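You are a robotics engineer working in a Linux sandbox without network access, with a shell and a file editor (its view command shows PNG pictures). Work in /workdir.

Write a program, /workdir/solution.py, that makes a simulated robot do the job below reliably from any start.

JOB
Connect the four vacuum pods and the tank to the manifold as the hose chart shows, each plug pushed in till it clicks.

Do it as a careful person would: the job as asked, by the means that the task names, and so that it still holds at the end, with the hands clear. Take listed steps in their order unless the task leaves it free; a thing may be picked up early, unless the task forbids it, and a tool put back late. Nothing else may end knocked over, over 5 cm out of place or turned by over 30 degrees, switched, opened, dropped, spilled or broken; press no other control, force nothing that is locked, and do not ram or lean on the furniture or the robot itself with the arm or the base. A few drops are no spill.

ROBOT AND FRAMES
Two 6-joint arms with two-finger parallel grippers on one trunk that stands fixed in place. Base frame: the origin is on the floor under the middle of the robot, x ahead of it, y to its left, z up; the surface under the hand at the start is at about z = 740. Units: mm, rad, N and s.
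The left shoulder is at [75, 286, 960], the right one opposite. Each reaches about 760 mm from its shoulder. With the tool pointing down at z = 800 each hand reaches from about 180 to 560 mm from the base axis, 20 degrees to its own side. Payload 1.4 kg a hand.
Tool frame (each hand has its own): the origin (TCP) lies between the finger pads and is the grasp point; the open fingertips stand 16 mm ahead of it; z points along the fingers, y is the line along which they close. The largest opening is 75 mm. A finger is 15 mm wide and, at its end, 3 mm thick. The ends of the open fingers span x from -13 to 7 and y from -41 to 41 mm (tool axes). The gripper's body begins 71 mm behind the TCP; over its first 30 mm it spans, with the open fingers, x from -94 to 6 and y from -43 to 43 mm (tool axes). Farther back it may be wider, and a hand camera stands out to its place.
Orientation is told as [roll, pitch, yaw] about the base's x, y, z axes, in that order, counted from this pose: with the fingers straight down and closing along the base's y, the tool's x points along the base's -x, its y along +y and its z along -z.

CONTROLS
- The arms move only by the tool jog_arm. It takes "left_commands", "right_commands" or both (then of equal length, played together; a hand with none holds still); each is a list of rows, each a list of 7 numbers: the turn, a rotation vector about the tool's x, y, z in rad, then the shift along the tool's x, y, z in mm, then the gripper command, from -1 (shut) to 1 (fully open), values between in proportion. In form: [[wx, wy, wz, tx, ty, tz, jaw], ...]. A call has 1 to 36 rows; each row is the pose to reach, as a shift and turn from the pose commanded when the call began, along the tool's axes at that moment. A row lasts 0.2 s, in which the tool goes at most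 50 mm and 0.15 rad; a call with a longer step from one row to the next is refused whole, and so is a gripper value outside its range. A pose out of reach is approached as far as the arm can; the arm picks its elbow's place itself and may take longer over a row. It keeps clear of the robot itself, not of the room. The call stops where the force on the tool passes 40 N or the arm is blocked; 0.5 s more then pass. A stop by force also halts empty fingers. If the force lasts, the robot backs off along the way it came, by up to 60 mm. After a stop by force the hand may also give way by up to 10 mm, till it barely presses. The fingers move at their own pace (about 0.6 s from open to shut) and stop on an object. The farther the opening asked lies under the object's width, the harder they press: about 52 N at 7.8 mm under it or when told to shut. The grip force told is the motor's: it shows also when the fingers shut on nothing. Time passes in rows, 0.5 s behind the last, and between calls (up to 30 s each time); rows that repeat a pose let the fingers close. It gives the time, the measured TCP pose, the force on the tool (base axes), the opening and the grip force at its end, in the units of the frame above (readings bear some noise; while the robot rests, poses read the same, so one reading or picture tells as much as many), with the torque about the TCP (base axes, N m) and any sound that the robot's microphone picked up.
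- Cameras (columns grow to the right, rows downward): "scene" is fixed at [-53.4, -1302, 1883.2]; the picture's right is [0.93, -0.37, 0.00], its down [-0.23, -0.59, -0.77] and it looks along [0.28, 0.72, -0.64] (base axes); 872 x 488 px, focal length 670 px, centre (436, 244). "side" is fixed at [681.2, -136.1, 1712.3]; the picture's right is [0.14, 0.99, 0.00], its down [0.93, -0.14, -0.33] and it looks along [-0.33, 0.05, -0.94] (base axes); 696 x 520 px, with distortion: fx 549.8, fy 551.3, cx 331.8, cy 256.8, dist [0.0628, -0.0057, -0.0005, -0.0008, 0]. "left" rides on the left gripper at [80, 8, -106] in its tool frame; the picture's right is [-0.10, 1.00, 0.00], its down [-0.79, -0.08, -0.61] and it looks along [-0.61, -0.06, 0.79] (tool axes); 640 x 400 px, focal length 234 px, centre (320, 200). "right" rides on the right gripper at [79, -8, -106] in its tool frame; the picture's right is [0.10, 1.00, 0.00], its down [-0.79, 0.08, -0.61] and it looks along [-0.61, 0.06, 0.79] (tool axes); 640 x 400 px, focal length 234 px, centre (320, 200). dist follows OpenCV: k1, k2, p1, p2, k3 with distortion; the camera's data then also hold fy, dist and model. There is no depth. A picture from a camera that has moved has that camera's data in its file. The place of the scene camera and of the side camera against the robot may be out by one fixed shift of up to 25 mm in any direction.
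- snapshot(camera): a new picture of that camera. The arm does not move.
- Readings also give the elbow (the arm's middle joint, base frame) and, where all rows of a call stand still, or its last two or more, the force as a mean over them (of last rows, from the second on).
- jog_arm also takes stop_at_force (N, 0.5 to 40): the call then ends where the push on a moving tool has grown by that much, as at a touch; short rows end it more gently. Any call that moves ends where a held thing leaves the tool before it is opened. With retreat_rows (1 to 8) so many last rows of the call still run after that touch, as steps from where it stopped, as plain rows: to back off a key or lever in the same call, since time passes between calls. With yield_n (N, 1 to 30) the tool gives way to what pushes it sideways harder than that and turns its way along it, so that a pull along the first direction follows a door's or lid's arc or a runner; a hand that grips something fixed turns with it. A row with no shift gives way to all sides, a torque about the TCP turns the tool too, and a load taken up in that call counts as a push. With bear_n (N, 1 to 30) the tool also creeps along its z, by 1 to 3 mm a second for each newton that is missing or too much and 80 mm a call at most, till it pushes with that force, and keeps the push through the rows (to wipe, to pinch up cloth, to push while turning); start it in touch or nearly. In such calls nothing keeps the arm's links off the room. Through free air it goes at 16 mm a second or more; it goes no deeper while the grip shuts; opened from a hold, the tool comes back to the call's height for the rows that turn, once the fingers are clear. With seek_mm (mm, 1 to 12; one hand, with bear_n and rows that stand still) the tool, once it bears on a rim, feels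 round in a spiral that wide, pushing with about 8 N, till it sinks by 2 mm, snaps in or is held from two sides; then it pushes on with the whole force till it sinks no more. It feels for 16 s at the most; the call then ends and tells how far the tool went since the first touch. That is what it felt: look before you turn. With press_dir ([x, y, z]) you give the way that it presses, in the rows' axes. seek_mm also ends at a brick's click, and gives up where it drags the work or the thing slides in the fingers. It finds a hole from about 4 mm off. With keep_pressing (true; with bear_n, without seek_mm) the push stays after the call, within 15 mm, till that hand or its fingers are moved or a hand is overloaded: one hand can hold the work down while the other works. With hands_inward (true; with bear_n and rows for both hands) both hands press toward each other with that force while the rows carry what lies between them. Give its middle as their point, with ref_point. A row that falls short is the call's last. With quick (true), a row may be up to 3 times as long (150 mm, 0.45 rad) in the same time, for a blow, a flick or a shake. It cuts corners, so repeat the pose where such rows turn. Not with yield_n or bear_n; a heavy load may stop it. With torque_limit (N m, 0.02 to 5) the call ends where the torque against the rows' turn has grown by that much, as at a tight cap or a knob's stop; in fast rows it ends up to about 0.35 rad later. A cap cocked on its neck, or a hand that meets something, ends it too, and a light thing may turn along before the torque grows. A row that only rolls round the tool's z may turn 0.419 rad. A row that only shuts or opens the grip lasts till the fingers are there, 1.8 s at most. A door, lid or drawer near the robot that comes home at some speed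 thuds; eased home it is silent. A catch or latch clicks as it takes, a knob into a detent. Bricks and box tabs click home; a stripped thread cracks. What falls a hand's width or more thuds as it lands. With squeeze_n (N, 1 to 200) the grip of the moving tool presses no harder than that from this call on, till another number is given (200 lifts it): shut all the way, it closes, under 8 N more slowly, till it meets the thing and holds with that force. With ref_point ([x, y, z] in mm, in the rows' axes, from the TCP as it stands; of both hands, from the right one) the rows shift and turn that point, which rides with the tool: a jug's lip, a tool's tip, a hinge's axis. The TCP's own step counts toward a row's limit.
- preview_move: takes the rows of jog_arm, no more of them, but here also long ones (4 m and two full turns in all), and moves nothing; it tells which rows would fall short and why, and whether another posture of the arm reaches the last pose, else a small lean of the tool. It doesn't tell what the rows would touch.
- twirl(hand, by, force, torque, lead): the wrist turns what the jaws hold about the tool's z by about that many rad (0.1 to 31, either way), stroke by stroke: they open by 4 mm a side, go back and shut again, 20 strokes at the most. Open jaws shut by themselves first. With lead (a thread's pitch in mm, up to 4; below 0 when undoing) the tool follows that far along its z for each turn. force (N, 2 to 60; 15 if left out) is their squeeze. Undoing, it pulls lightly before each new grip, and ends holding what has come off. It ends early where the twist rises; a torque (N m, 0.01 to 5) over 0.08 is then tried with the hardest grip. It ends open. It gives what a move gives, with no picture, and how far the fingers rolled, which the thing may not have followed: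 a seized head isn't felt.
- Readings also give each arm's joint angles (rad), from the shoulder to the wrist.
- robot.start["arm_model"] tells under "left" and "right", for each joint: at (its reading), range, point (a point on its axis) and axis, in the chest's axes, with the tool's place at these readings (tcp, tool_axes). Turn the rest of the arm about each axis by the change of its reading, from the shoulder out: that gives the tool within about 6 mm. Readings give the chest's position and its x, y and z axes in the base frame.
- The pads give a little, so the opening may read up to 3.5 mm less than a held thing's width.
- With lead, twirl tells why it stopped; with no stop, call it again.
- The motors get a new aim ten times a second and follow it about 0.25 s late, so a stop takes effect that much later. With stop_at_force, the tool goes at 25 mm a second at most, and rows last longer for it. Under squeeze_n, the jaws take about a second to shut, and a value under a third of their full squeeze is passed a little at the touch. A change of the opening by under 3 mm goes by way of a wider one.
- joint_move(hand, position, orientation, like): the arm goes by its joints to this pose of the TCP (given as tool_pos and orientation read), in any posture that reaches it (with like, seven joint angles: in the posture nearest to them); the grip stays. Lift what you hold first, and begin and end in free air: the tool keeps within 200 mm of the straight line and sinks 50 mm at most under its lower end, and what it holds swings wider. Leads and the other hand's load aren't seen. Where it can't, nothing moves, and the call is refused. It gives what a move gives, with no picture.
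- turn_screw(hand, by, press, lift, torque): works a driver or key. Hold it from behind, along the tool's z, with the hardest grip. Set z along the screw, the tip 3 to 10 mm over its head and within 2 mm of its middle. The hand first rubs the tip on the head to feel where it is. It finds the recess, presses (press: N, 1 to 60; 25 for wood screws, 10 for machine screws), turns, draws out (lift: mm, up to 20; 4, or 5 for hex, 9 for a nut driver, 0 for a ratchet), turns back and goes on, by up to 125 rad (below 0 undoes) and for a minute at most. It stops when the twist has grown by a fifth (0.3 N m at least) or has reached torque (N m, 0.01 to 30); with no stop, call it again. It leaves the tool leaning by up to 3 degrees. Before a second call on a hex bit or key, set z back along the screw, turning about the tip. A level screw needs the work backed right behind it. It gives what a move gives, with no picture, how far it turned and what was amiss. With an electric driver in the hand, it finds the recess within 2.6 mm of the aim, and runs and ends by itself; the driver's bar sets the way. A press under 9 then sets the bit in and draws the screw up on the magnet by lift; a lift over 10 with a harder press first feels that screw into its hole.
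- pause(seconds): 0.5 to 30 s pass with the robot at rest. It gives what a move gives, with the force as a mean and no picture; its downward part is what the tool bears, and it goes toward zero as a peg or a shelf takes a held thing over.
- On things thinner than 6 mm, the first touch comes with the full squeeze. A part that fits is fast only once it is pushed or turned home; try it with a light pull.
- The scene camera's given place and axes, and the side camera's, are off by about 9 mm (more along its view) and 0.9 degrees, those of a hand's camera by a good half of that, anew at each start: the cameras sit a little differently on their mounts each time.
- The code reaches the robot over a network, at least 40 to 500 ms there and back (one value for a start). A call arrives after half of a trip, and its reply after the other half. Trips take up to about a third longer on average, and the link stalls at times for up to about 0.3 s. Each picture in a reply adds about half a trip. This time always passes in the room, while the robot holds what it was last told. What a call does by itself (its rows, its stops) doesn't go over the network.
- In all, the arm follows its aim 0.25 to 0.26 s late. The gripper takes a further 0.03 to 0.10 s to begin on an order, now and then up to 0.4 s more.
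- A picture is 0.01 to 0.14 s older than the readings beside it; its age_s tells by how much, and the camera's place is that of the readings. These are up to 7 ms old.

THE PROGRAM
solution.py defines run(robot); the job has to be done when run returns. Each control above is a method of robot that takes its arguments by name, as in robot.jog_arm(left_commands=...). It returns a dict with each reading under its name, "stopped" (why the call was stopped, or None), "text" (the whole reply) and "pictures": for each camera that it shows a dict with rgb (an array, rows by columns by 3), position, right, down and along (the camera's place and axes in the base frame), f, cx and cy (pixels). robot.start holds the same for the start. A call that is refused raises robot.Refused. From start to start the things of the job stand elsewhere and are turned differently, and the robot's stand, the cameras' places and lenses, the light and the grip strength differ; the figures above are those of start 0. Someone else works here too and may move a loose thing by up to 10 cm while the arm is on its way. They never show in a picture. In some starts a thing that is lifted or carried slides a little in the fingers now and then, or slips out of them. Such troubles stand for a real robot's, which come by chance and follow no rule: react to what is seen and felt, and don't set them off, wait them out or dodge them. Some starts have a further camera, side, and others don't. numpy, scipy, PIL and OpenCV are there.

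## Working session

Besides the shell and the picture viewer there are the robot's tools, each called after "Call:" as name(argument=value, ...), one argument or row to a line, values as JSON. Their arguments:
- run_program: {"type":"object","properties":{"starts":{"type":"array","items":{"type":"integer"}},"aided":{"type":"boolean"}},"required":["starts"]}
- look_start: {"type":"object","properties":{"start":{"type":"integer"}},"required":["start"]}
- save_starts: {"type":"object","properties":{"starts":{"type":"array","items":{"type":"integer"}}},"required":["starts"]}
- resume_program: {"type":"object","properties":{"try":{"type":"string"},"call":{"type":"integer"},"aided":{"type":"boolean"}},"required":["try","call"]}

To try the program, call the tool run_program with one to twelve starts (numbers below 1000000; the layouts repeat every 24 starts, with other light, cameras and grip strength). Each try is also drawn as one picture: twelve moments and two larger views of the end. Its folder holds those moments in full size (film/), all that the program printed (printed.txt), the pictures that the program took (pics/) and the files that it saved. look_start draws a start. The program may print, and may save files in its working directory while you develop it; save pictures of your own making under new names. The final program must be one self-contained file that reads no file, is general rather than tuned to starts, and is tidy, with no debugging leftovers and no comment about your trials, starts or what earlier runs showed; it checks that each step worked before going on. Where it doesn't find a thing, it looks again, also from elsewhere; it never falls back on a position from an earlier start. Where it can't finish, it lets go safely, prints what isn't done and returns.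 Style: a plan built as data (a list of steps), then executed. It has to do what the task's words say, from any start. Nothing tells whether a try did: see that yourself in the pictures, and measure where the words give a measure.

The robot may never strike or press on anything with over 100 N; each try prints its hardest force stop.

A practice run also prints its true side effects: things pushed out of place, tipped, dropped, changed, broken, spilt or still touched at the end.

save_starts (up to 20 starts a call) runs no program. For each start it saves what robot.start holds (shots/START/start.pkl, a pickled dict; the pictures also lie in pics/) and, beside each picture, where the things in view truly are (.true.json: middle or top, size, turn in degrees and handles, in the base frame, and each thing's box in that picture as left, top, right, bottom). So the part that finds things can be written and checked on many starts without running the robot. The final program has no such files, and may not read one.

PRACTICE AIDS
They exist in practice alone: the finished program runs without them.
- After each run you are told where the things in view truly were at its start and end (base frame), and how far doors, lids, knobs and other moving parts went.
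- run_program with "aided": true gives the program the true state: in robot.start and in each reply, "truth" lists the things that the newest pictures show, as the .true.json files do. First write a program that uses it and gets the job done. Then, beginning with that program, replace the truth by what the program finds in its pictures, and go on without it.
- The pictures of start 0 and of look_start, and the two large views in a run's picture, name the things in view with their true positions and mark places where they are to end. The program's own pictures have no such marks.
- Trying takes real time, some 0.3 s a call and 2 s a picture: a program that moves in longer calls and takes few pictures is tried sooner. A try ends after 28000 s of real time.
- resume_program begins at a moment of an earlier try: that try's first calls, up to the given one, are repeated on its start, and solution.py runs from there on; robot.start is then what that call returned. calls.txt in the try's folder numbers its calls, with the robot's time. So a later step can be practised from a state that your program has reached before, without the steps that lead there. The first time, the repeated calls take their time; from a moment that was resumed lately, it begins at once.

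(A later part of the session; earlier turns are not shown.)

```bash
cd /workdir && cat src/i_bench.py
```

```text
# ---------------------------------------------------------------- what lies on the bench

Step = namedtuple("Step", "colour port other_port")
# What to do next for a step: take the thing in one of the grasps, then plug it in or shift it `by` x, y, z and yaw.
Move = namedtuple("Move", "cost step thing grasps by")

SHIFT_COST = 4.0
PIECE_COST = 5.0
BENCH_DEPTH = 305.0  # from the row to the near edge


def outward(step):
    """Whether the step's port is the left (1) or the right (-1) one of its hose."""
    return np.sign(PORTS[step.port] - PORTS[step.other_port])


def seated_plug(row, colour, port):
    return Plug(colour, row.port(port) - (PLUG[0] + 1.5) * row.inward, euler(0, 0, row.yaw), 1)


def loose_plugs(row, view, colour, near=None):
    """The plugs of a colour that the view shows lying on the bench."""
    seats = np.reshape([seated_plug(row, colour, port).place for port in row.filled], (-1, 3))

    def wanted(places):
        in_port = (np.linalg.norm(np.cross(seats - view.place, unit(places - view.place)[:, None]), axis=2) < 14).any(1)
        on_bench = (-BENCH_DEPTH < row.depth(places)) & (row.depth(places) < 0)
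        return on_bench & ~in_port & (near is None or np.linalg.norm(places - near.place, axis=1) < 45)

    return spot_plugs(view, colour, wanted, near)


def moved(thing, by, pivot):
    """The thing as it lies after a shift and a turn about the pivot."""
    swing = euler(0, 0, by[3])
    return thing._replace(place=pivot + by[:3] + swing @ (thing.place - pivot), axes=swing @ thing.axes)


class Bench:
    """The loose plugs that some views show, and the moves that they allow."""

    def __init__(self, row, grasps, arms, failures):
        self.row, self.grasps, self.arms, self.failures = row, grasps, arms, failures
        self.views, self.plugs = [], []

    def add(self, view, colours):
        self.views.append(view)
        self.plugs += [plug for colour in colours for plug in loose_plugs(self.row, view, colour) if plug.fit > CREDIBLE]

    def vacant(self, colour, port):
        """Whether most views show no plug of this colour in the port."""
        seat = seated_plug(self.row, colour, port)
        spines = seat.at(np.array([[(x, y, 3) for x in range(-8, 9, 4)] for y in range(-6, 7, 3)]))
        shows = np.array([np.minimum(view.at(view.ink(colour), spines) / FAINT[colour], 1).mean(1).max()
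                          for view in self.views if np.linalg.norm(view.place - seat.place) < 420])
        return np.sum(shows < 0.9) > np.sum(shows >= 0.9)

    def end(self, colour, side):
        """The left or right plug of a loose hose."""
        def leftness(plug):
            return np.sin(plug.yaw) + (plug.place[1] - self.row.port("D")[1]) / 800

        plugs = sorted((plug for plug in self.plugs if plug.colour == colour), key=lambda plug: -plug.fit)
        middles = [(leftness(plug) + leftness(plugs[0])) / 2 for plug in plugs
                   if plug.fit > 0.65 and np.linalg.norm(plug.place - plugs[0].place) > 30]
        middle = min(middles, key=abs, default=0)
        return next((plug for plug in plugs if side * (leftness(plug) - middle) > 0), None)

    def ends(self, step):
        """The plug that belongs in the step's port and the hose's other plug; None for one not seen."""
        if step.other_port not in self.row.filled:
            return self.end(step.colour, outward(step)), self.end(step.colour, -outward(step))
        other = seated_plug(self.row, step.colour, step.other_port)
        plugs = [plug for plug in self.plugs if plug.colour == step.colour and np.linalg.norm(plug.place - other.place) < HOSE_LENGTH + 50]
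        return max(plugs, key=lambda plug: plug.fit, default=None), other

    def distance(self, colour):
        """How far a loose hose lies from the row; an end that doesn't show may lie on the fixtures."""
        return np.mean([-self.row.depth(plug.place) if plug else 0 for plug in (self.end(colour, -1), self.end(colour, 1))])

    def slack_cost(self, step):
        """A plug brought near to a loose other end pushes the hose about, perhaps off the bench."""
        other, inner = self.ends(step)[1], step.port in MANIFOLD
        if step.other_port in self.row.filled:
            return 0.0
        if not other:
            return 20.0 * inner
        awkward = inner and not find_grasp(self.row, self.grasps[step.other_port], other)
        spare = max(0, 450 - np.linalg.norm(other.place - self.row.port(step.port)))
        return spare / 30 * (1 + max(0, 340 - other.place[0]) / 30) + 8 * awkward

    def trouble(self, thing):
        """The cost of what may hinder the fingers at a thing: other hoses, and whatever did so before."""
        failed = sum(type(other) is type(thing) and other.colour == thing.colour and np.linalg.norm(other.place - thing.place) < 40
                     for other in self.failures)
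        held = thing.at([-4, 0, 0])
        beside = [np.cross(self.row.inward, held - self.row.port(port))[2] for port in self.row.filled]
        under_hose = -self.row.depth(held) < 110 and min(np.abs(beside), default=np.inf) < 22
        return (80 if isinstance(thing, Piece) else 40) * clutter(self.views, thing) + 5 * failed + 6 * under_hose

    def plugging(self, step):
        """The move that takes the step's plug straight to its port, if there is one."""
        plug = self.ends(step)[0]
        grasp = plug and find_grasp(self.row, self.grasps[step.port], plug)
        if not grasp:
            return None
        cost = grasp.cost + self.trouble(plug) + self.slack_cost(step)
        return Move(cost, step, plug, [other for other in self.grasps[step.port] if other.arm is grasp.arm], None)

    def pieces(self, end, length):
        """Plain pieces of the hose behind a plug, each with its distance from the plug."""
        path = follow_hose(self.views, end, length)
        path = path[:np.cumsum(path[:, 4] - 0.25).argmax() + 1]
        return [(28 + 8.0 * k, Piece(end.colour, np.r_[path[k, :2], LYING], euler(0, 0, path[k, 3] + np.pi), 1))
                for k in range(2, len(path) - 1, 2) if path[k - 2:k + 2, 4].min() > 0.45]

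    def landings(self, step, plug, hold):
        """Shifts of the hold that leave the plug lying well, each with its cost and the plug as it will lie."""
        other = self.ends(step)[1]
        twists = (0, 0.8, -0.8) if hold is plug and abs(plug.yaw) > 2 else (0,)
        for ahead, aside, twist in product(range(-90, 301, 30), range(-150, 151, 30), twists):
            # A hose drawn aside by its end turns that way.
            by = np.r_[hold.axes @ [ahead, aside, 0], np.arctan(1.2 * aside / (220 + max(ahead, 0))) + twist]
            laid = moved(plug, by, hold.place)
            if np.hypot(ahead, aside) < 55 or laid.place[0] < 270 or self.row.depth(laid.place) > -55 or abs(laid.place[1]) > 490:
                continue
            span, old_span = (np.linalg.norm(end.place - other.place) if other else 0 for end in (laid, plug))
            if step.other_port in self.row.filled and span > max(old_span - 10, 400):
                continue
            pushing = max(-ahead, 0) * (step.other_port not in self.row.filled)
            yield abs(ahead) / 120 + abs(aside) / 70 + 2 * abs(twist) + pushing / 40, by, laid

    def shifting(self, step, limit):
        """The cheapest move, below the limit, that brings the step's plug where it can be taken."""
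        plug, plain = self.ends(step)[0], [grasp for grasp in self.grasps[step.port] if not grasp.cost]
        base = SHIFT_COST + self.slack_cost(step)
        pieces = self.pieces(plug, 180 if step.other_port in self.row.filled else 260)
        holds = [(self.trouble(plug), plug)] + [(PIECE_COST + way / 80 + self.trouble(piece), piece) for way, piece in pieces]
        best = None
        for cost, hold in sorted(holds, key=lambda hold: hold[0]):
            grasps = [grasp for grasp in moving_grasps(self.arms, hold) if base + cost < limit and grasp.suits(self.row, hold, 6)]
            landings = [(extra + self.trouble(laid) / 2, by, laid) for extra, by, laid in self.landings(step, plug, hold)] if grasps else []
            for extra, by, laid in sorted(landings, key=lambda landing: landing[0]):
                if base + cost + extra >= limit:
                    break
                grasp = find_grasp(self.row, plain, laid, 15) and find_grasp(self.row, grasps, moved(hold, by, hold.place), 8)
                if grasp:
                    limit = base + cost + extra
                    best = Move(limit, step, hold, akin(grasp, hold), by)
        return best

    def drawing(self, step, limit):
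        """The cheapest move, below the limit, that draws a hose back so that its hidden plug may come to light."""
        other = self.ends(step)[1]
        pieces = [(2 * SHIFT_COST + PIECE_COST + (HOSE_LENGTH - way) / 80 + self.trouble(piece), way, piece)
                  for way, piece in self.pieces(other, HOSE_LENGTH) if way > 200] if other else []
        for cost, way, piece in sorted(pieces, key=lambda hold: hold[0]):
            by = np.r_[min(60 + (HOSE_LENGTH - way) / 3, 140) * piece.axes[:, 0], 0]
            by[0] = np.clip(by[0], 280 - piece.place[0], -90 - self.row.depth(piece.place))
            for grasp in moving_grasps(self.arms, piece) if cost < limit else []:
                if grasp.suits(self.row, piece, 8) and grasp.suits(self.row, moved(piece, by, piece.place), 8):
                    return Move(cost, step, piece, akin(grasp, piece), by)
        return None

    def best_move(self, step, limit):
        """The cheapest move for a step, if one costs less than the limit."""
        direct = self.plugging(step)
        direct = direct if direct and direct.cost < limit else None
        limit = direct.cost if direct else limit
        if limit <= SHIFT_COST + 1:
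            return direct
        return (self.ends(step)[0] and self.shifting(step, limit)) or direct or self.drawing(step, limit)

    def resting_place(self, move, grasp):
        """Where a plug that won't go in can be put down without pushing its hose toward the edge."""
        port, yaw = self.row.port(move.step.port), wrap(move.thing.yaw)
        spots = [move.thing._replace(place=np.r_[port[:2] + [-back, aside], LYING], axes=euler(0, 0, part * yaw))
                 for part in (0.8, 0.4) for back in (70, 100) for aside in np.sign(yaw) * np.array([30, 60, 0, 90])]
        spots = [spot for spot in sorted(spots, key=lambda spot: round(self.trouble(spot))) if grasp.suits(self.row, spot, 8)]
        return (spots + [move.thing])[0]
```

```bash
cd /workdir && cat src/j_job.py
```

```text
# ---------------------------------------------------------------- the job

# Places to look from, as x, y outward, z and tilt in degrees; both hands go there mirrored.
SURVEY = [(310, 380, 920, 0), (320, 380, 900, 35), (320, 170, 900, 35), (300, 270, 930, 20), (340, 200, 880, 30)]
VANTAGES = [(300, 200, 1000, 0), (370, 370, 960, 0), (270, 360, 980, -10), (390, 150, 950, 0)]
PARKED = (270, 400, 1020, 0)
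CARRYING = TABLE + 85
NUDGES = (1.3, 0, 3.5)  # up or down, at each try to put a plug in
# Strokes of a push: force inward and sideways, twist about the pin and rise of the nose in degrees.
PUSHES = [[(6, 0, 0, 0), (12, 0, 0, 0), *wiggle, (8, 0, 0, 0), (0, 0, 0, 0)] for wiggle in (
    [(17, 0, twist, 0) for twist in (4, 7, 0, -7, -7, 0, 7, 7, 0)],
    [(18, *stroke) for stroke in ((0, 3, 1), (3, 5, 2), (3, 0, 3), (0, -5, 4), (-3, -5, 5), (-3, 0, 6), (0, 5, 6), (0, 0, 3))])]
MOST_MOVES = 80
PATIENCE = 6  # moves for one step after which a plug is carried even if another hose seems to be caught with it
# What a hand has taken: the thing as it lay, and for a plug its pose in the tool's frame and the view that shows it.
Hold = namedtuple("Hold", "grasp thing held view")


class Unfinished(Exception):
    """The job can't be taken any further."""


def mirrored(arm, x, y, z, tilt):
    return pose_at([x, y * SIDES[arm.side], z], tilt=np.radians(tilt))


def holds_plug(arm):
    return 11.5 < arm.gap < 16.5


class Job:
    def __init__(self, robot):
        self.body = Body(robot)
        self.map, self.arms = self.body.map, self.body.arms
        self.start = robot.start
        self.grasps, self.colours = {}, {}  # for each port
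        self.tries = Counter()  # moves made for each step, and checks of each port
        self.failures = []  # things as they lay when they could not be taken
        self.clicks = {}  # for each port, how the arm stood and held the plug when it clicked
        self.proved = set()  # ports whose plugs were home after the last hose was moved

    def spread(self, *where):
        """Takes both hands, wide open, to mirrored places."""
        for arm in self.arms:
            arm.opening = WIDE_OPEN
        self.body.travel({arm: [mirrored(arm, *where)] for arm in self.arms})
        for arm in self.arms:
            if np.abs(arm.aim - arm.q).max() > 0.045: log("resync", arm.side, 1000 * (arm.aim - arm.q))  #D
            if np.abs(arm.aim - arm.q).max() > SAG:
                arm.aim = arm.q

    # ------------------------------------------------------------ making the plan

    def survey(self):
        """Finds each camera's place against its fingers and the row of ports."""
        views = {arm: [View(self.start["pictures"][arm.side], arm)] for arm in self.arms}
        unsure, waiting, sightings = set(self.arms), [], Counter()
        for count, where in enumerate(SURVEY, 1):
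            self.spread(*where)
            for arm in self.arms:
                views[arm].append(self.body.snapshot(arm))
                waiting.insert(0, views[arm][-1])
            if count < 3:
                continue
            unsure = {arm for arm in unsure if not self.map.see_fingertips(views[arm])}
            while waiting and not unsure:
                view = waiting.pop(0)
                sightings[view.arm] += len(self.map.see(view, self.map.open_ports))
                keep_view(view, self.body)  #D
            log("survey", self.map.state[36:], list(sightings.values()))  #D
            if all(sightings[arm] >= 8 for arm in self.arms):
                return
        raise Unfinished("the ports were not found")

    def read_chart(self):
        """The colour of hose for each port."""
        readings = Counter()
        x, y, _ = self.map.port("C")
        for back, aside, z, tilt in ((110, 150, 1010, 57), (60, 130, 990, 62), (130, 220, 1030, 55), (40, 170, 1000, 60)):
            places = {arm: [max(x - back, 350), SIDES[arm.side] * max(aside + SIDES[arm.side] * y, 110), z] for arm in self.arms}
            self.body.travel({arm: [pose_at(place, tilt=np.radians(tilt))] for arm, place in places.items()})
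            for arm in self.arms:
                readings += read_chart(self.body.look(arm))
            log("chart", [(''.join(c[0] if c != 'black' else 'k' for c in r), n) for r, n in readings.most_common(3)])  #D
            for reading, count in readings.most_common(1):
                if count >= 5 and count >= 0.7 * sum(readings.values()):
                    return dict(zip(PORTS, reading))
        raise Unfinished("the hose chart could not be read")

    def inspect(self, colours):
        """Looks over the bench from one vantage after another, telling each time all that was seen so far."""
        bench = Bench(self.map, self.grasps, self.arms, self.failures)
        for where in VANTAGES:
            self.spread(*where)
            for arm in self.arms:
                bench.add(self.body.look(arm), colours)
            log("seen", "; ".join(f"{c} " + " ".join("(%.0f %.0f %.0f %.2f)" % (*p.place[:2], np.degrees(p.yaw), p.fit) for p in (bench.end(c, 1), bench.end(c, -1)) if p) for c in colours), unseated(self.map))  #D
            yield bench

    def make_plan(self):
        """The ten connections. The hose nearest to the row comes first, before others are laid over it."""
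        self.survey()
        self.grasps = {port: plugging_grasps(self.arms, self.map, port) for port in PORTS}
        colours = self.colours = self.read_chart()
        for bench in self.inspect(COLOURS):
            if all(bench.end(colour, side) for colour in COLOURS for side in (-1, 1)):
                break
        steps = [Step(colours[port], port, other) for port, other in permutations(PORTS, 2) if colours[port] == colours[other]]
        return sorted(steps, key=lambda step: (bench.distance(step.colour), step.colour, step.port in MANIFOLD))

    # ------------------------------------------------------------ choosing what comes next

    def choose(self, steps):
        """The move that promises best; the plan's order is left only where its next step keeps failing or can't be made."""
        colours = list(dict.fromkeys(step.colour for step in steps))
        delays = {step: 2 * self.tries[step] + (0 if step.other_port in self.map.filled else 6) + 9 * colours.index(step.colour) for step in steps}
        steps = sorted(steps, key=delays.get)
        for count, bench in enumerate(self.inspect(colours), 1):
            plug = bench.ends(steps[0])[0]
            if count < (1 if plug and plug.fit > 0.68 else 2 if plug else 3):
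                continue
            best, limit = None, np.inf
            for step in steps:
                move = delays[step] < limit and bench.best_move(step, min(limit - delays[step], 45))
                if move:
                    log("option", step.port, move.cost, delays[step], type(move.thing).__name__, move.by)  #D
                    best, limit = move, move.cost + delays[step]
            if best:
                return best, bench
        raise Unfinished("no plug that is left could be found and reached")

    # ------------------------------------------------------------ taking and carrying

    def hover(self, arm, pose):
        """Brings the hand down to a pose from above, while the other one gets out of the way."""
        route = [shifted(pose, 40 * UP), pose]
        routes = {other: route if other is arm else [mirrored(other, *PARKED)] for other in self.arms}
        return self.body.travel(routes) or self.body.go(arm, pose, holds=2)

    def brush(self, grasp, plug, view, sense):
        """Comes down beside a plug with shut fingers and brushes over it, so that a hose on top of it stays outside them.

        With sense 1 the fingers come from the side that looks clearer, with -1 from the other.
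        """
        body, arm = self.body, grasp.arm
        high, low = grasp.pose(plug, 45), grasp.pose(plug, 15.5)
        ahead, left = heading(low[3]), heading(low[3] + np.pi / 2)
        room = np.array([[x * ahead + 16 * UP + y * left for y in range(0, 27, 2)] for x in range(-18, 7, 2)])
        crowds = {side: crowding([view], plug.colour, plug.place + room - (1 - side) * 13 * left) for side in (-1, 1)}
        aside = 22 * sense * min(crowds, key=crowds.get) * left
        log("brush", crowds, sense, aside)  #D
        if clearance(self.map, hand_points(arm, shifted(low, aside), grasp.opening)) < 2:
            return True
        if not body.go(arm, high):
            return False
        body.grip(arm, 0)
        if not body.go(arm, shifted(high, aside), shifted(low, aside), holds=2):
            return False
        body.grip(arm, grasp.opening - 10)
        return body.go(arm, low)

    def pick(self, thing, grasps, daring, brushing):
        """Shuts the hand on a plug or a piece of hose; gives the grasp and the thing as last seen, or None."""
        body, arm = self.body, grasps[0].arm
        arm.opening = 50
        grasp = find_grasp(self.map, grasps, thing, margin=0)
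        if not (grasp and self.hover(arm, grasp.pose(thing, HOVER))):
            return None
        high, is_plug = body.look(arm), not isinstance(thing, Piece)
        if is_plug:
            thing = max(loose_plugs(self.map, high, thing.colour, thing), default=None, key=lambda plug: plug.fit)
        else:
            thing = find_hose(high, thing)
        grasp = thing and find_grasp(self.map, grasps, thing, margin=0)
        log("high", show(thing), grasp and grasp[1:])  #D
        if not grasp:
            return None
        arm.opening = grasp.opening
        if not body.go(arm, grasp.pose(thing, 60), grasp.pose(thing, 28), holds=2):
            return None
        low = body.look(arm)
        thing = fit_lying(high, low, thing) if is_plug else find_hose(low, thing)
        log("low", show(thing), thing and clutter([low], thing), thing and true(thing))  #D
        if not thing or thing.fit < 0.4 or not is_plug and clutter([low], thing) > 0.06 + 0.025 * daring:
            return None
        if brushing and not self.brush(grasp, thing, low, brushing) or not body.go(arm, grasp.pose(thing, 8)):
            return None
        # The fingers are narrowed, so that their tips come down between the thing and a hose beside it.
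        body.grip(arm, grasp.opening - 10)
        if not body.go(arm, grasp.pose(thing)):
            return None
        log("down", body.miss(arm, grasp.pose(thing)), true(thing))  #D
        body.grip(arm, 0)
        log("gap", arm.gap)  #D
        return grasp, thing

    def take(self, move):
        """Gets the move's thing, and nothing else, between the fingers; gives a Hold, or None."""
        arm, thing, tries = move.grasps[0].arm, move.thing, self.tries[move.step]
        for brushing in (0, 1, -1):
            if brushing:
                self.let_go(arm)
            picked = self.pick(thing, move.grasps, tries, brushing)
            if not picked:
                return None
            grasp, thing = picked
            if isinstance(thing, Piece):
                return Hold(grasp, thing, None, None) if 2 < arm.gap < 6.6 else None
            if holds_plug(arm):
                view = self.body.look(arm)
                held = self.in_hand(arm, thing)
                held = fit_held([view], held) if move.by is None else held
                log("grip", show(self.in_hand(arm, thing)), "->", show(held), "SNARED" * bool(snared(view, held)), overhang(held))  #D
                if tries > PATIENCE or not snared(view, held):
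                    return Hold(grasp, thing, held, view)
            elif arm.gap < 2:
                return None
        return None

    def carry(self, arm, *goal):
        """Lifts what the hand holds, and takes it to the goal clear of the robot and the fixtures."""
        lifted = self.body.pose(arm)
        lifted[2] = max(CARRYING, lifted[2] + 20)
        clear = shifted(lifted, -max(self.map.depth(lifted[:3]) + 85, 0) * self.map.inward)
        clear[0] = max(clear[0], 320)
        return self.body.go(arm, lifted, clear, *goal, pace=30, holds=2)

    def let_go(self, arm):
        """Opens the hand and lifts it away."""
        if arm.opening < 32:
            self.body.grip(arm, 32)
        pose = self.body.pose(arm)
        back = 20 * self.map.inward * (self.map.depth(pose[:3]) > -80)
        self.body.go(arm, shifted(pose, 30 * UP), shifted(pose, max(CARRYING + 55 - pose[2], 40) * UP - back), holds=0)

    def put_down(self, grasp, spot):
        self.carry(grasp.arm, grasp.pose(spot, 45), grasp.pose(spot, 3))

    def shift(self, arm, by, lift):
        """Moves what the hand holds across the bench; takes it back if the hose catches."""
        start = self.body.pose(arm)
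        goal = start + np.r_[by, 0, 0] + np.r_[2 * UP, 0, 0, 0]
        if not self.body.go(arm, shifted(start, lift * UP), shifted(goal, lift * UP), pace=30):
            goal = self.body.pose(arm)
            goal[2] = start[2] + 4
        self.body.go(arm, goal)

    # ------------------------------------------------------------ plugging in

    def in_hand(self, arm, plug):
        """The plug's pose in the tool's frame, now that the fingers have turned and centred it."""
        pose = self.body.pose(arm)
        axes = tool_axes(*pose[3:])
        along = unit((plug.axes[:, 0] @ axes) * [1, 0, 1])
        across = [0, -np.sign(along[0]), 0]
        return plug._replace(place=((plug.place - pose[:3]) @ axes) * [1, 0, 1], axes=np.c_[along, across, np.cross(along, across)])

    def secure(self, arm, held, view):
        """Takes the plug anew if it sits too far back or forward in the fingers.

        Gives the plug in the tool's frame and the view of it, or None if it can't be plugged in as it sits.
        """
        body = self.body
        if rooted(view, held._replace(place=view.tool_place + view.tool_axes @ held.place, axes=view.tool_axes @ held.axes)) < 0.3:
            log("STOPPED unrooted")  #D
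            return None
        if abs(overhang(held)) > 4.5:
            pose = body.pose(arm)
            body.grip(arm, 22)
            body.go(arm, shifted(pose, overhang(held) * heading(pose[3])))
            body.grip(arm, 0)
            view = body.look(arm)
            held = fit_held([view], held._replace(place=held.at([-overhang(held), 0, 0])))
            log("regrip", show(held), overhang(held))  #D
        return (held, view) if holds_plug(arm) and abs(overhang(held)) < 7.5 else None

    def facing(self, held, port, gap, aside=0.0, above=0.0):
        """The pose that brings the pin's tip so far before the port, the nose a little raised."""
        tilt = np.arctan2(held.axes[2, 0], -held.axes[0, 0]) + 0.015
        tilt = np.clip(tilt, lean_for(port) + (0.035 if port == "TANK" else -0.1), lean_for(port) + 0.12)
        tip = self.map.port(port) + euler(0, 0, self.map.yaw) @ [-gap, aside, above]
        return pose_at(tip - tool_axes(self.map.yaw, tilt) @ held.tip, self.map.yaw, tilt)

    def push(self, arm, held, strokes):
        """Presses the plug in from where its pin touches, and lets up again; True if it clicked.

        The joints are soft, so a straight push is had by aiming each beyond its place by what it yields.
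        """
        body, row = self.body, euler(0, 0, self.map.yaw)
        _, axes, jacobian = arm.chain.solve(arm.q + self.map.offsets(arm.side))
        aims = []
        for force, sideways, twist, rise in strokes:
            rock = row @ np.radians([twist, -rise, 0])
            aims.append(arm.aim + np.linalg.solve(jacobian, np.r_[3 * self.map.inward - np.cross(rock, axes @ held.tip), rock])
                        + GIVE * (row @ [force, sideways, 0] @ jacobian[:3]) / 1000)
        before = len(body.heard)
        body.play({arm: aims})
        return body.heard.rfind("snap", before) > body.heard.rfind("pop", before)

    def press(self, arm, held, least):
        """Pushes at least so many times, and more if the plug goes deeper; True if it clicked."""
        start = self.body.pose(arm)
        for count, strokes in enumerate(2 * PUSHES):
            if count >= least and self.body.miss(arm, start) @ self.map.inward < 4.5:
                break
            clicked = self.push(arm, held, strokes)
            log("push", self.body.miss(arm, start), 'snap' * clicked, true(self.body.pose(arm)))  #D
            if clicked:
                return True
        return False

    def insert(self, arm, port, held, view):
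        """Carries the held plug to the port, lines it up and pushes it in; True once it has clicked."""
        body, views = self.body, [view]
        beside = 36 * np.sign(body.pose(arm)[1] - self.map.port(port)[1])
        for nudge in NUDGES:
            if not (self.carry(arm, self.facing(held, port, 56, beside, 35)) and holds_plug(arm)):
                return False
            views.append(body.look(arm, self.map.open_ports))
            log("aside", views[-1].ports, self.map.port(port), show(held))  #D
            sighting = self.facing(held, port, 42, views[-1].eye[1] / 2, -7 if port == "TANK" else -2)
            if not (body.go(arm, shifted(sighting, -10 * self.map.inward)) and body.go(arm, sighting, holds=2) and holds_plug(arm)):
                return False
            views.append(body.look(arm, self.map.open_ports))
            held = fit_held(views[-3:], held)
            log("slit", port in views[-1].ports, len(views[-1].ports), self.map.port(port), show(held), body.miss(arm, self.facing(held, port, 0)), true(body.pose(arm)))  #D
            if held.fit < 0.07:
                return False
            # Along the camera's line of sight, the pin meets the hole even if its distance is misjudged.
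            sight = tool_axes(*self.facing(held, port, 0)[3:]) @ (held.tip - views[-1].eye)
            for gap in (22, 13, 6, -3):
                pose = self.facing(held, port, gap, 0, nudge - gap * sight[2] / (sight @ self.map.inward))
                body.go(arm, pose)
                log("near", gap, body.miss(arm, pose), true(pose))  #D
            if self.press(arm, held, 2):
                self.clicks[port] = arm, arm.q, held
                return True
            body.go(arm, shifted(pose, -30 * self.map.inward))
        return False

    def prove(self, port):
        """Takes hold of a plug in its port again and presses it home, as a moved hose may have drawn it back."""
        body, (arm, q, held) = self.body, self.clicks[port]
        self.tries[port] += 1
        ahead = overhang(held) - 1.5
        pose = shifted(body.pose(arm, q), ahead * self.map.inward)
        arm.opening = 40
        down = self.hover(arm, shifted(pose, 60 * UP - 20 * self.map.inward))
        if down and all(body.go(arm, shifted(pose, height * UP), holds=2) for height in (24, 10, 0)) and np.linalg.norm(body.miss(arm, pose)) < 5:
            body.grip(arm, 0)
        log("PROVE", port, arm.gap, body.miss(arm, pose), true(pose))  #D
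        if holds_plug(arm):
            self.press(arm, held._replace(place=held.at([-ahead, 0, 0])), 1)
            self.proved.add(port)
        self.let_go(arm)
        if port not in self.proved:
            self.check_ports()

    # ------------------------------------------------------------ working through the plan

    def make(self, move, bench):
        step, arm = move.step, move.grasps[0].arm
        log("MOVE", step.colour, step.port, arm.side, type(move.thing).__name__, show(move.thing), "TO " + str(move.by) if move.by is not None else "", move.cost)  #D
        self.tries[step] += 1
        self.proved.clear()
        hold = self.take(move)
        secured = hold and move.by is None and self.secure(arm, hold.held, hold.view)
        if hold and move.by is not None:
            forward = move.by[:3] @ hold.thing.axes[:, 0] >= 0
            self.shift(arm, move.by, 14 if not forward else 70 if hold.held and self.map.filled else 45)
        elif not secured:
            self.failures.append(move.thing)
        elif self.insert(arm, step.port, *secured):
            self.map.filled.add(step.port)
            self.proved.add(step.port)
        elif holds_plug(arm):
            plain = hold.grasp._replace(skew=0, roll=0)
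            self.put_down(plain, bench.resting_place(move, plain))
        self.let_go(arm)
        log("RESULT", step.port, bool(hold), step.port in self.map.filled)  #D

    def check_ports(self):
        """Looks along the row, and counts a port as open again if its plug is gone."""
        *_, bench = self.inspect([])
        self.map.filled -= {port for port in self.map.filled if bench.vacant(self.colours[port], port)}
        log("CHECK", self.map.open_ports)  #D

    def execute(self, plan):
        """Makes the plan's connections, then goes over them once more."""
        for _ in range(MOST_MOVES):
            pending = [step for step in plan if step.port not in self.map.filled]
            unproved = [port for port in PORTS if port not in self.proved and self.tries[port] < 4]
            if self.body.robot.t > 1100: break  #D
            self.body.heard = ""
            if pending:
                self.make(*self.choose(pending))
            elif unproved:
                self.prove(min(unproved, key=lambda port: (self.tries[port], self.clicks[port][0].side)))
            else:
                return
            if "pop" in self.body.heard:
                self.proved.clear()
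                self.check_ports()
        raise Unfinished("too many attempts failed")


def run(robot):
    robot = begin(robot)  #D
    job = Job(robot)
    try:
        job.execute(job.make_plan())
    except Unfinished as reason:
        print(f"Not done: {reason}; still open: {', '.join(job.map.open_ports)}")
    job.spread(*PARKED)
    [job.body.look(arm) for arm in job.arms]  #D
    log("END", job.map.open_ports, sum(job.tries.values()), unseated(job.map))  #D
```

```bash
cd /workdir && cat src/d_map.py src/f_chart.py
```

```text
# ---------------------------------------------------------------- the fixtures and the arms' errors

# The ports from the robot's left to its right, as they stand and as the chart draws them,
# with their places along the row.
PORTS = {"POD 1": 320, "POD 2": 215, "A": 90, "B": 45, "C": 0, "D": -45, "IN": -90,
         "POD 3": -195, "POD 4": -295, "TANK": -395}
MANIFOLD = ("A", "B", "C", "D", "IN")
PORT_HEIGHT = TABLE + 31


class Map:
    """Kalman filter over each arm's errors and the place of the row of ports.

    An arm has 18 states: fixed joint offsets, joint offsets that wander with the posture,
    and the shift and turn of the camera on its mount. The row has three: x, y and yaw.
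    """

    BASE = {"right": 0, "left": 18}
    WANDER = 0.004

    def __init__(self):
        arm = [0.03] * 6 + [self.WANDER] * 6 + [3.5, 3.5, 7] + [0.01] * 3
        self.state = np.r_[np.zeros(36), 500, 0, 0]
        self.cov = np.diag(np.square(arm + arm + [80, 200, 0.03]))
        self.last_posture = {}
        self.row_found = False
        self.filled = set()

    @property
    def open_ports(self):
        return [name for name in PORTS if name not in self.filled]

    @property
    def yaw(self):
        return self.state[38]

    @property
    def inward(self):
        return heading(self.yaw)

    def depth(self, point):
        """How far a point lies beyond the line of the ports."""
        return (point - self.port("C")) @ self.inward

    def port(self, name):
        return self.ports([name])[0]

    def ports(self, names, state=None):
        x, y, yaw = (self.state if state is None else state)[36:]
        return [x, y, PORT_HEIGHT] + np.outer([PORTS[name] for name in names], heading(yaw + np.pi / 2))

    def offsets(self, side):
        base = self.BASE[side]
        return self.state[base:base + 6] + self.state[base + 6:base + 12]

    def moved(self, side, q):
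        """Lets the wandering offsets fade by how far the arm went since its last picture."""
        way = np.linalg.norm(q - self.last_posture.get(side, q))
        self.last_posture[side] = q
        keep, part = 0.93 * np.exp(-way / 1.5), np.arange(6) + self.BASE[side] + 6
        self.state[part] *= keep
        self.cov[part] *= keep
        self.cov[:, part] *= keep
        self.cov[part, part] += (1 - keep ** 2) * self.WANDER ** 2

    def place(self, view, state):
        """Sets the view's pose; returns how the camera's shift and turn depend on the state."""
        arm, base = view.arm, self.BASE[view.arm.side]
        errors = state[base:base + 18]
        view.tool_place, view.tool_axes, jacobian = arm.chain.solve(view.q + errors[:6] + errors[6:12])
        lever = view.tool_axes @ (arm.camera_place + arm.camera_axes @ errors[12:15])
        view.place, view.axes = view.tool_place + lever, view.tool_axes @ turn(errors[15:]) @ arm.camera_axes
        jacobian[:3] += np.cross(jacobian[3:].T, lever).T
        slope = np.zeros((6, len(state)))
        slope[:, base:base + 12] = np.hstack([jacobian, jacobian])
        slope[:3, base + 12:base + 15] = view.tool_axes @ arm.camera_axes
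        slope[3:, base + 15:base + 18] = view.tool_axes
        return slope

    @staticmethod
    def pixel_slopes(view, camera_slope, points):
        """How the points' pixels depend on the state through the camera, and on the points."""
        local = (points - view.place) @ view.axes
        by_point = np.array([view.focus / max(z, 1) * np.array([[1, 0, -x / z], [0, 1, -y / z]]) @ view.axes.T
                             for x, y, z in local])
        by_state = [a @ (np.cross(p - view.place, camera_slope[3:].T).T - camera_slope[:3]) for a, p in zip(by_point, points)]
        return np.array(by_state), by_point

    def predict_ports(self, view, state, names):
        camera_slope = self.place(view, state)
        points = self.ports(names, state)
        slopes, by_point = self.pixel_slopes(view, camera_slope, points)
        slopes[:, :, 36:38] = by_point[:, :, :2]
        slopes[:, :, 38] = np.einsum("kij,kj->ki", by_point, np.cross(UP, points - [*state[36:38], 0]))
        return view.project(points), slopes

    def predict_tips(self, view, state):
        camera_slope = self.place(view, state)
        base = self.BASE[view.arm.side]
        camera_slope[:, base:base + 12] = 0
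        return view.project(view.fingertips()), self.pixel_slopes(view, camera_slope, view.fingertips())[0]

    def update(self, predict, pixels, noise, state):
        """Takes in measured pixels, iterating from a first guess of the state."""
        for _ in range(5):
            expected, slopes = predict(state)
            slopes = slopes.reshape(-1, len(state))
            spread = slopes @ self.cov @ slopes.T + np.diag(np.repeat(noise, 2) ** 2)
            gain = np.linalg.solve(spread, slopes @ self.cov).T
            state = self.state + gain @ ((pixels - expected).ravel() + slopes @ (state - self.state))
        cov = self.cov - gain @ spread @ gain.T
        self.state, self.cov = state, (cov + cov.T) / 2

    def see_fingertips(self, views):
        """Finds how the camera sits against the fingers."""
        self.place(views[-1], self.state)
        tips = find_fingertips(views)
        if tips is not None:
            self.update(lambda state: self.predict_tips(views[-1], state), tips, [0.35, 0.35], self.state)
        return tips is not None

    def match(self, view, state, names, holes, first):
        """Grows one pairing of a port and a hole into the likeliest set of pairings."""
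        expected, slopes = self.predict_ports(view, state, names)
        expected = expected + slopes @ (self.state - state)
        slopes = slopes.reshape(-1, len(state))
        cov = slopes @ self.cov @ slopes.T + np.eye(len(slopes)) * (0.8 if self.row_found else 2.0) ** 2
        pairs, total, count = [], 0.0, len(names)
        while True:
            blocks = cov.reshape(count, 2, count, 2)[range(count), :, range(count)] + 1e-6 * np.eye(2)
            miss = holes - expected[:, None]
            misfit = np.einsum("khi,kij,khj->kh", miss, np.linalg.inv(blocks), miss)
            gain = 8 - 0.5 * np.log(np.abs(np.linalg.det(blocks)))[:, None] - 0.5 * misfit
            gain[misfit > 16] = -np.inf
            for port, hole in pairs:
                gain[port], gain[:, hole] = -np.inf, -np.inf
            port, hole = np.unravel_index(gain.argmax(), gain.shape) if pairs else first
            if gain[port, hole] == -np.inf:
                return total, pairs
            pairs.append((port, hole))
            total += gain[port, hole]
            link = cov[:, 2 * port:2 * port + 2] @ np.linalg.inv(blocks[port])
            expected = expected + (link @ miss[port, hole]).reshape(-1, 2)
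            cov = cov - link @ cov[2 * port:2 * port + 2]

    def see(self, view, names):
        """Places a new view, with the help of those named open ports that show; returns their names."""
        self.moved(view.arm.side, view.q)
        self.place(view, self.state)
        view.mask_gripper()
        seen = self.see_ports(view, names) if names else []
        self.place(view, self.state)
        return seen

    def see_ports(self, view, names):
        face, inward = self.port("C"), self.inward
        holes = find_holes(view, face, inward, (1.0,) if self.row_found else (0.8, 1.0, 1.25))
        if not len(holes):
            return []
        points = view.on_plane(holes, face, UP)
        expected = view.project(self.ports(names))
        guesses = []
        for port, hole in np.ndindex(len(names), len(holes)):
            state = self.state.copy()
            if self.row_found and np.linalg.norm(expected[port] - holes[hole]) > 70:
                continue
            if not self.row_found:
                if not 300 < points[hole, 0] < 750:
                    continue
                state[36:38] += (points[hole] - self.port(names[port]))[:2]
            guesses.append((*self.match(view, state, names, holes, (port, hole)), state))
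        guesses.sort(key=lambda guess: -guess[0])
        if not guesses or len(guesses[0][1]) < (1 if self.row_found else 6):
            return []
        score, pairs, state = guesses[0]
        rivals = [other for other, other_pairs, _ in guesses if other_pairs and not set(other_pairs) & set(pairs)]
        if score < max(rivals, default=-1.0) + 3:
            return []
        seen = [names[port] for port, _ in pairs]
        ranges = np.linalg.norm(self.ports(seen, state) - view.place, axis=1)
        self.update(lambda guess: self.predict_ports(view, guess, seen), holes[[hole for _, hole in pairs]],
                    0.25 + 0.3 * view.focus / ranges, state)
        self.row_found = True
        return seen


# ---------------------------------------------------------------- the hose chart


def read_chart(view):
    """Counts the readings of the chart: the colours of the ten lines, in the order of PORTS.

    A cut just under the drawn fixtures crosses every line once, so all cuts are tried.
    """
    readings = Counter()
    height, width = view.value.shape
    for slope in np.arange(-24, 25, 1.5):
        rgb = cv2.warpAffine(view.rgb, cv2.getRotationMatrix2D((width / 2, height / 4), slope, 1), (width, height * 2 // 3))
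        rgb = cv2.blur(rgb, (1, 2))
        paper = cv2.morphologyEx(rgb, cv2.MORPH_CLOSE, np.ones((1, 9)))
        tint = rgb / np.maximum(paper, 0.05)
        ink = 1 - tint.min(2)
        lines = (ink == cv2.dilate(ink, np.ones((1, 5)))) & (ink > 0.13) & (paper.min(2) > 0.5)
        for row in np.nonzero(lines.sum(1) >= len(PORTS))[0]:
            columns = np.nonzero(lines[row])[0][::-1]
            tints = sum(tint[row, np.clip(columns + k, 0, width - 1)] for k in (-1, 0, 1)) / 3
            hue, saturation, value = cv2.cvtColor(tints[None], cv2.COLOR_RGB2HSV)[0].T
            nearest = np.abs((hue[:, None] - [*HUES.values()] + 180) % 360 - 180).argmin(1)
            colours = np.where(saturation * value < 0.5 * (1 - value), COLOURS.index("black"), nearest)
            for first in range(len(columns) - len(PORTS) + 1):
                found, gaps = colours[first:first + len(PORTS)], -np.diff(columns[first:first + len(PORTS)])
                inner, outer = found[2:7], np.r_[found[:2], found[7:]]
                if len(set(inner)) == len(set(outer)) == len(COLOURS) and gaps[2:6].max() < np.r_[gaps[:2], gaps[6:]].min():
                    readings[tuple(COLOURS[k] for k in found)] += 1
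    return readings
```

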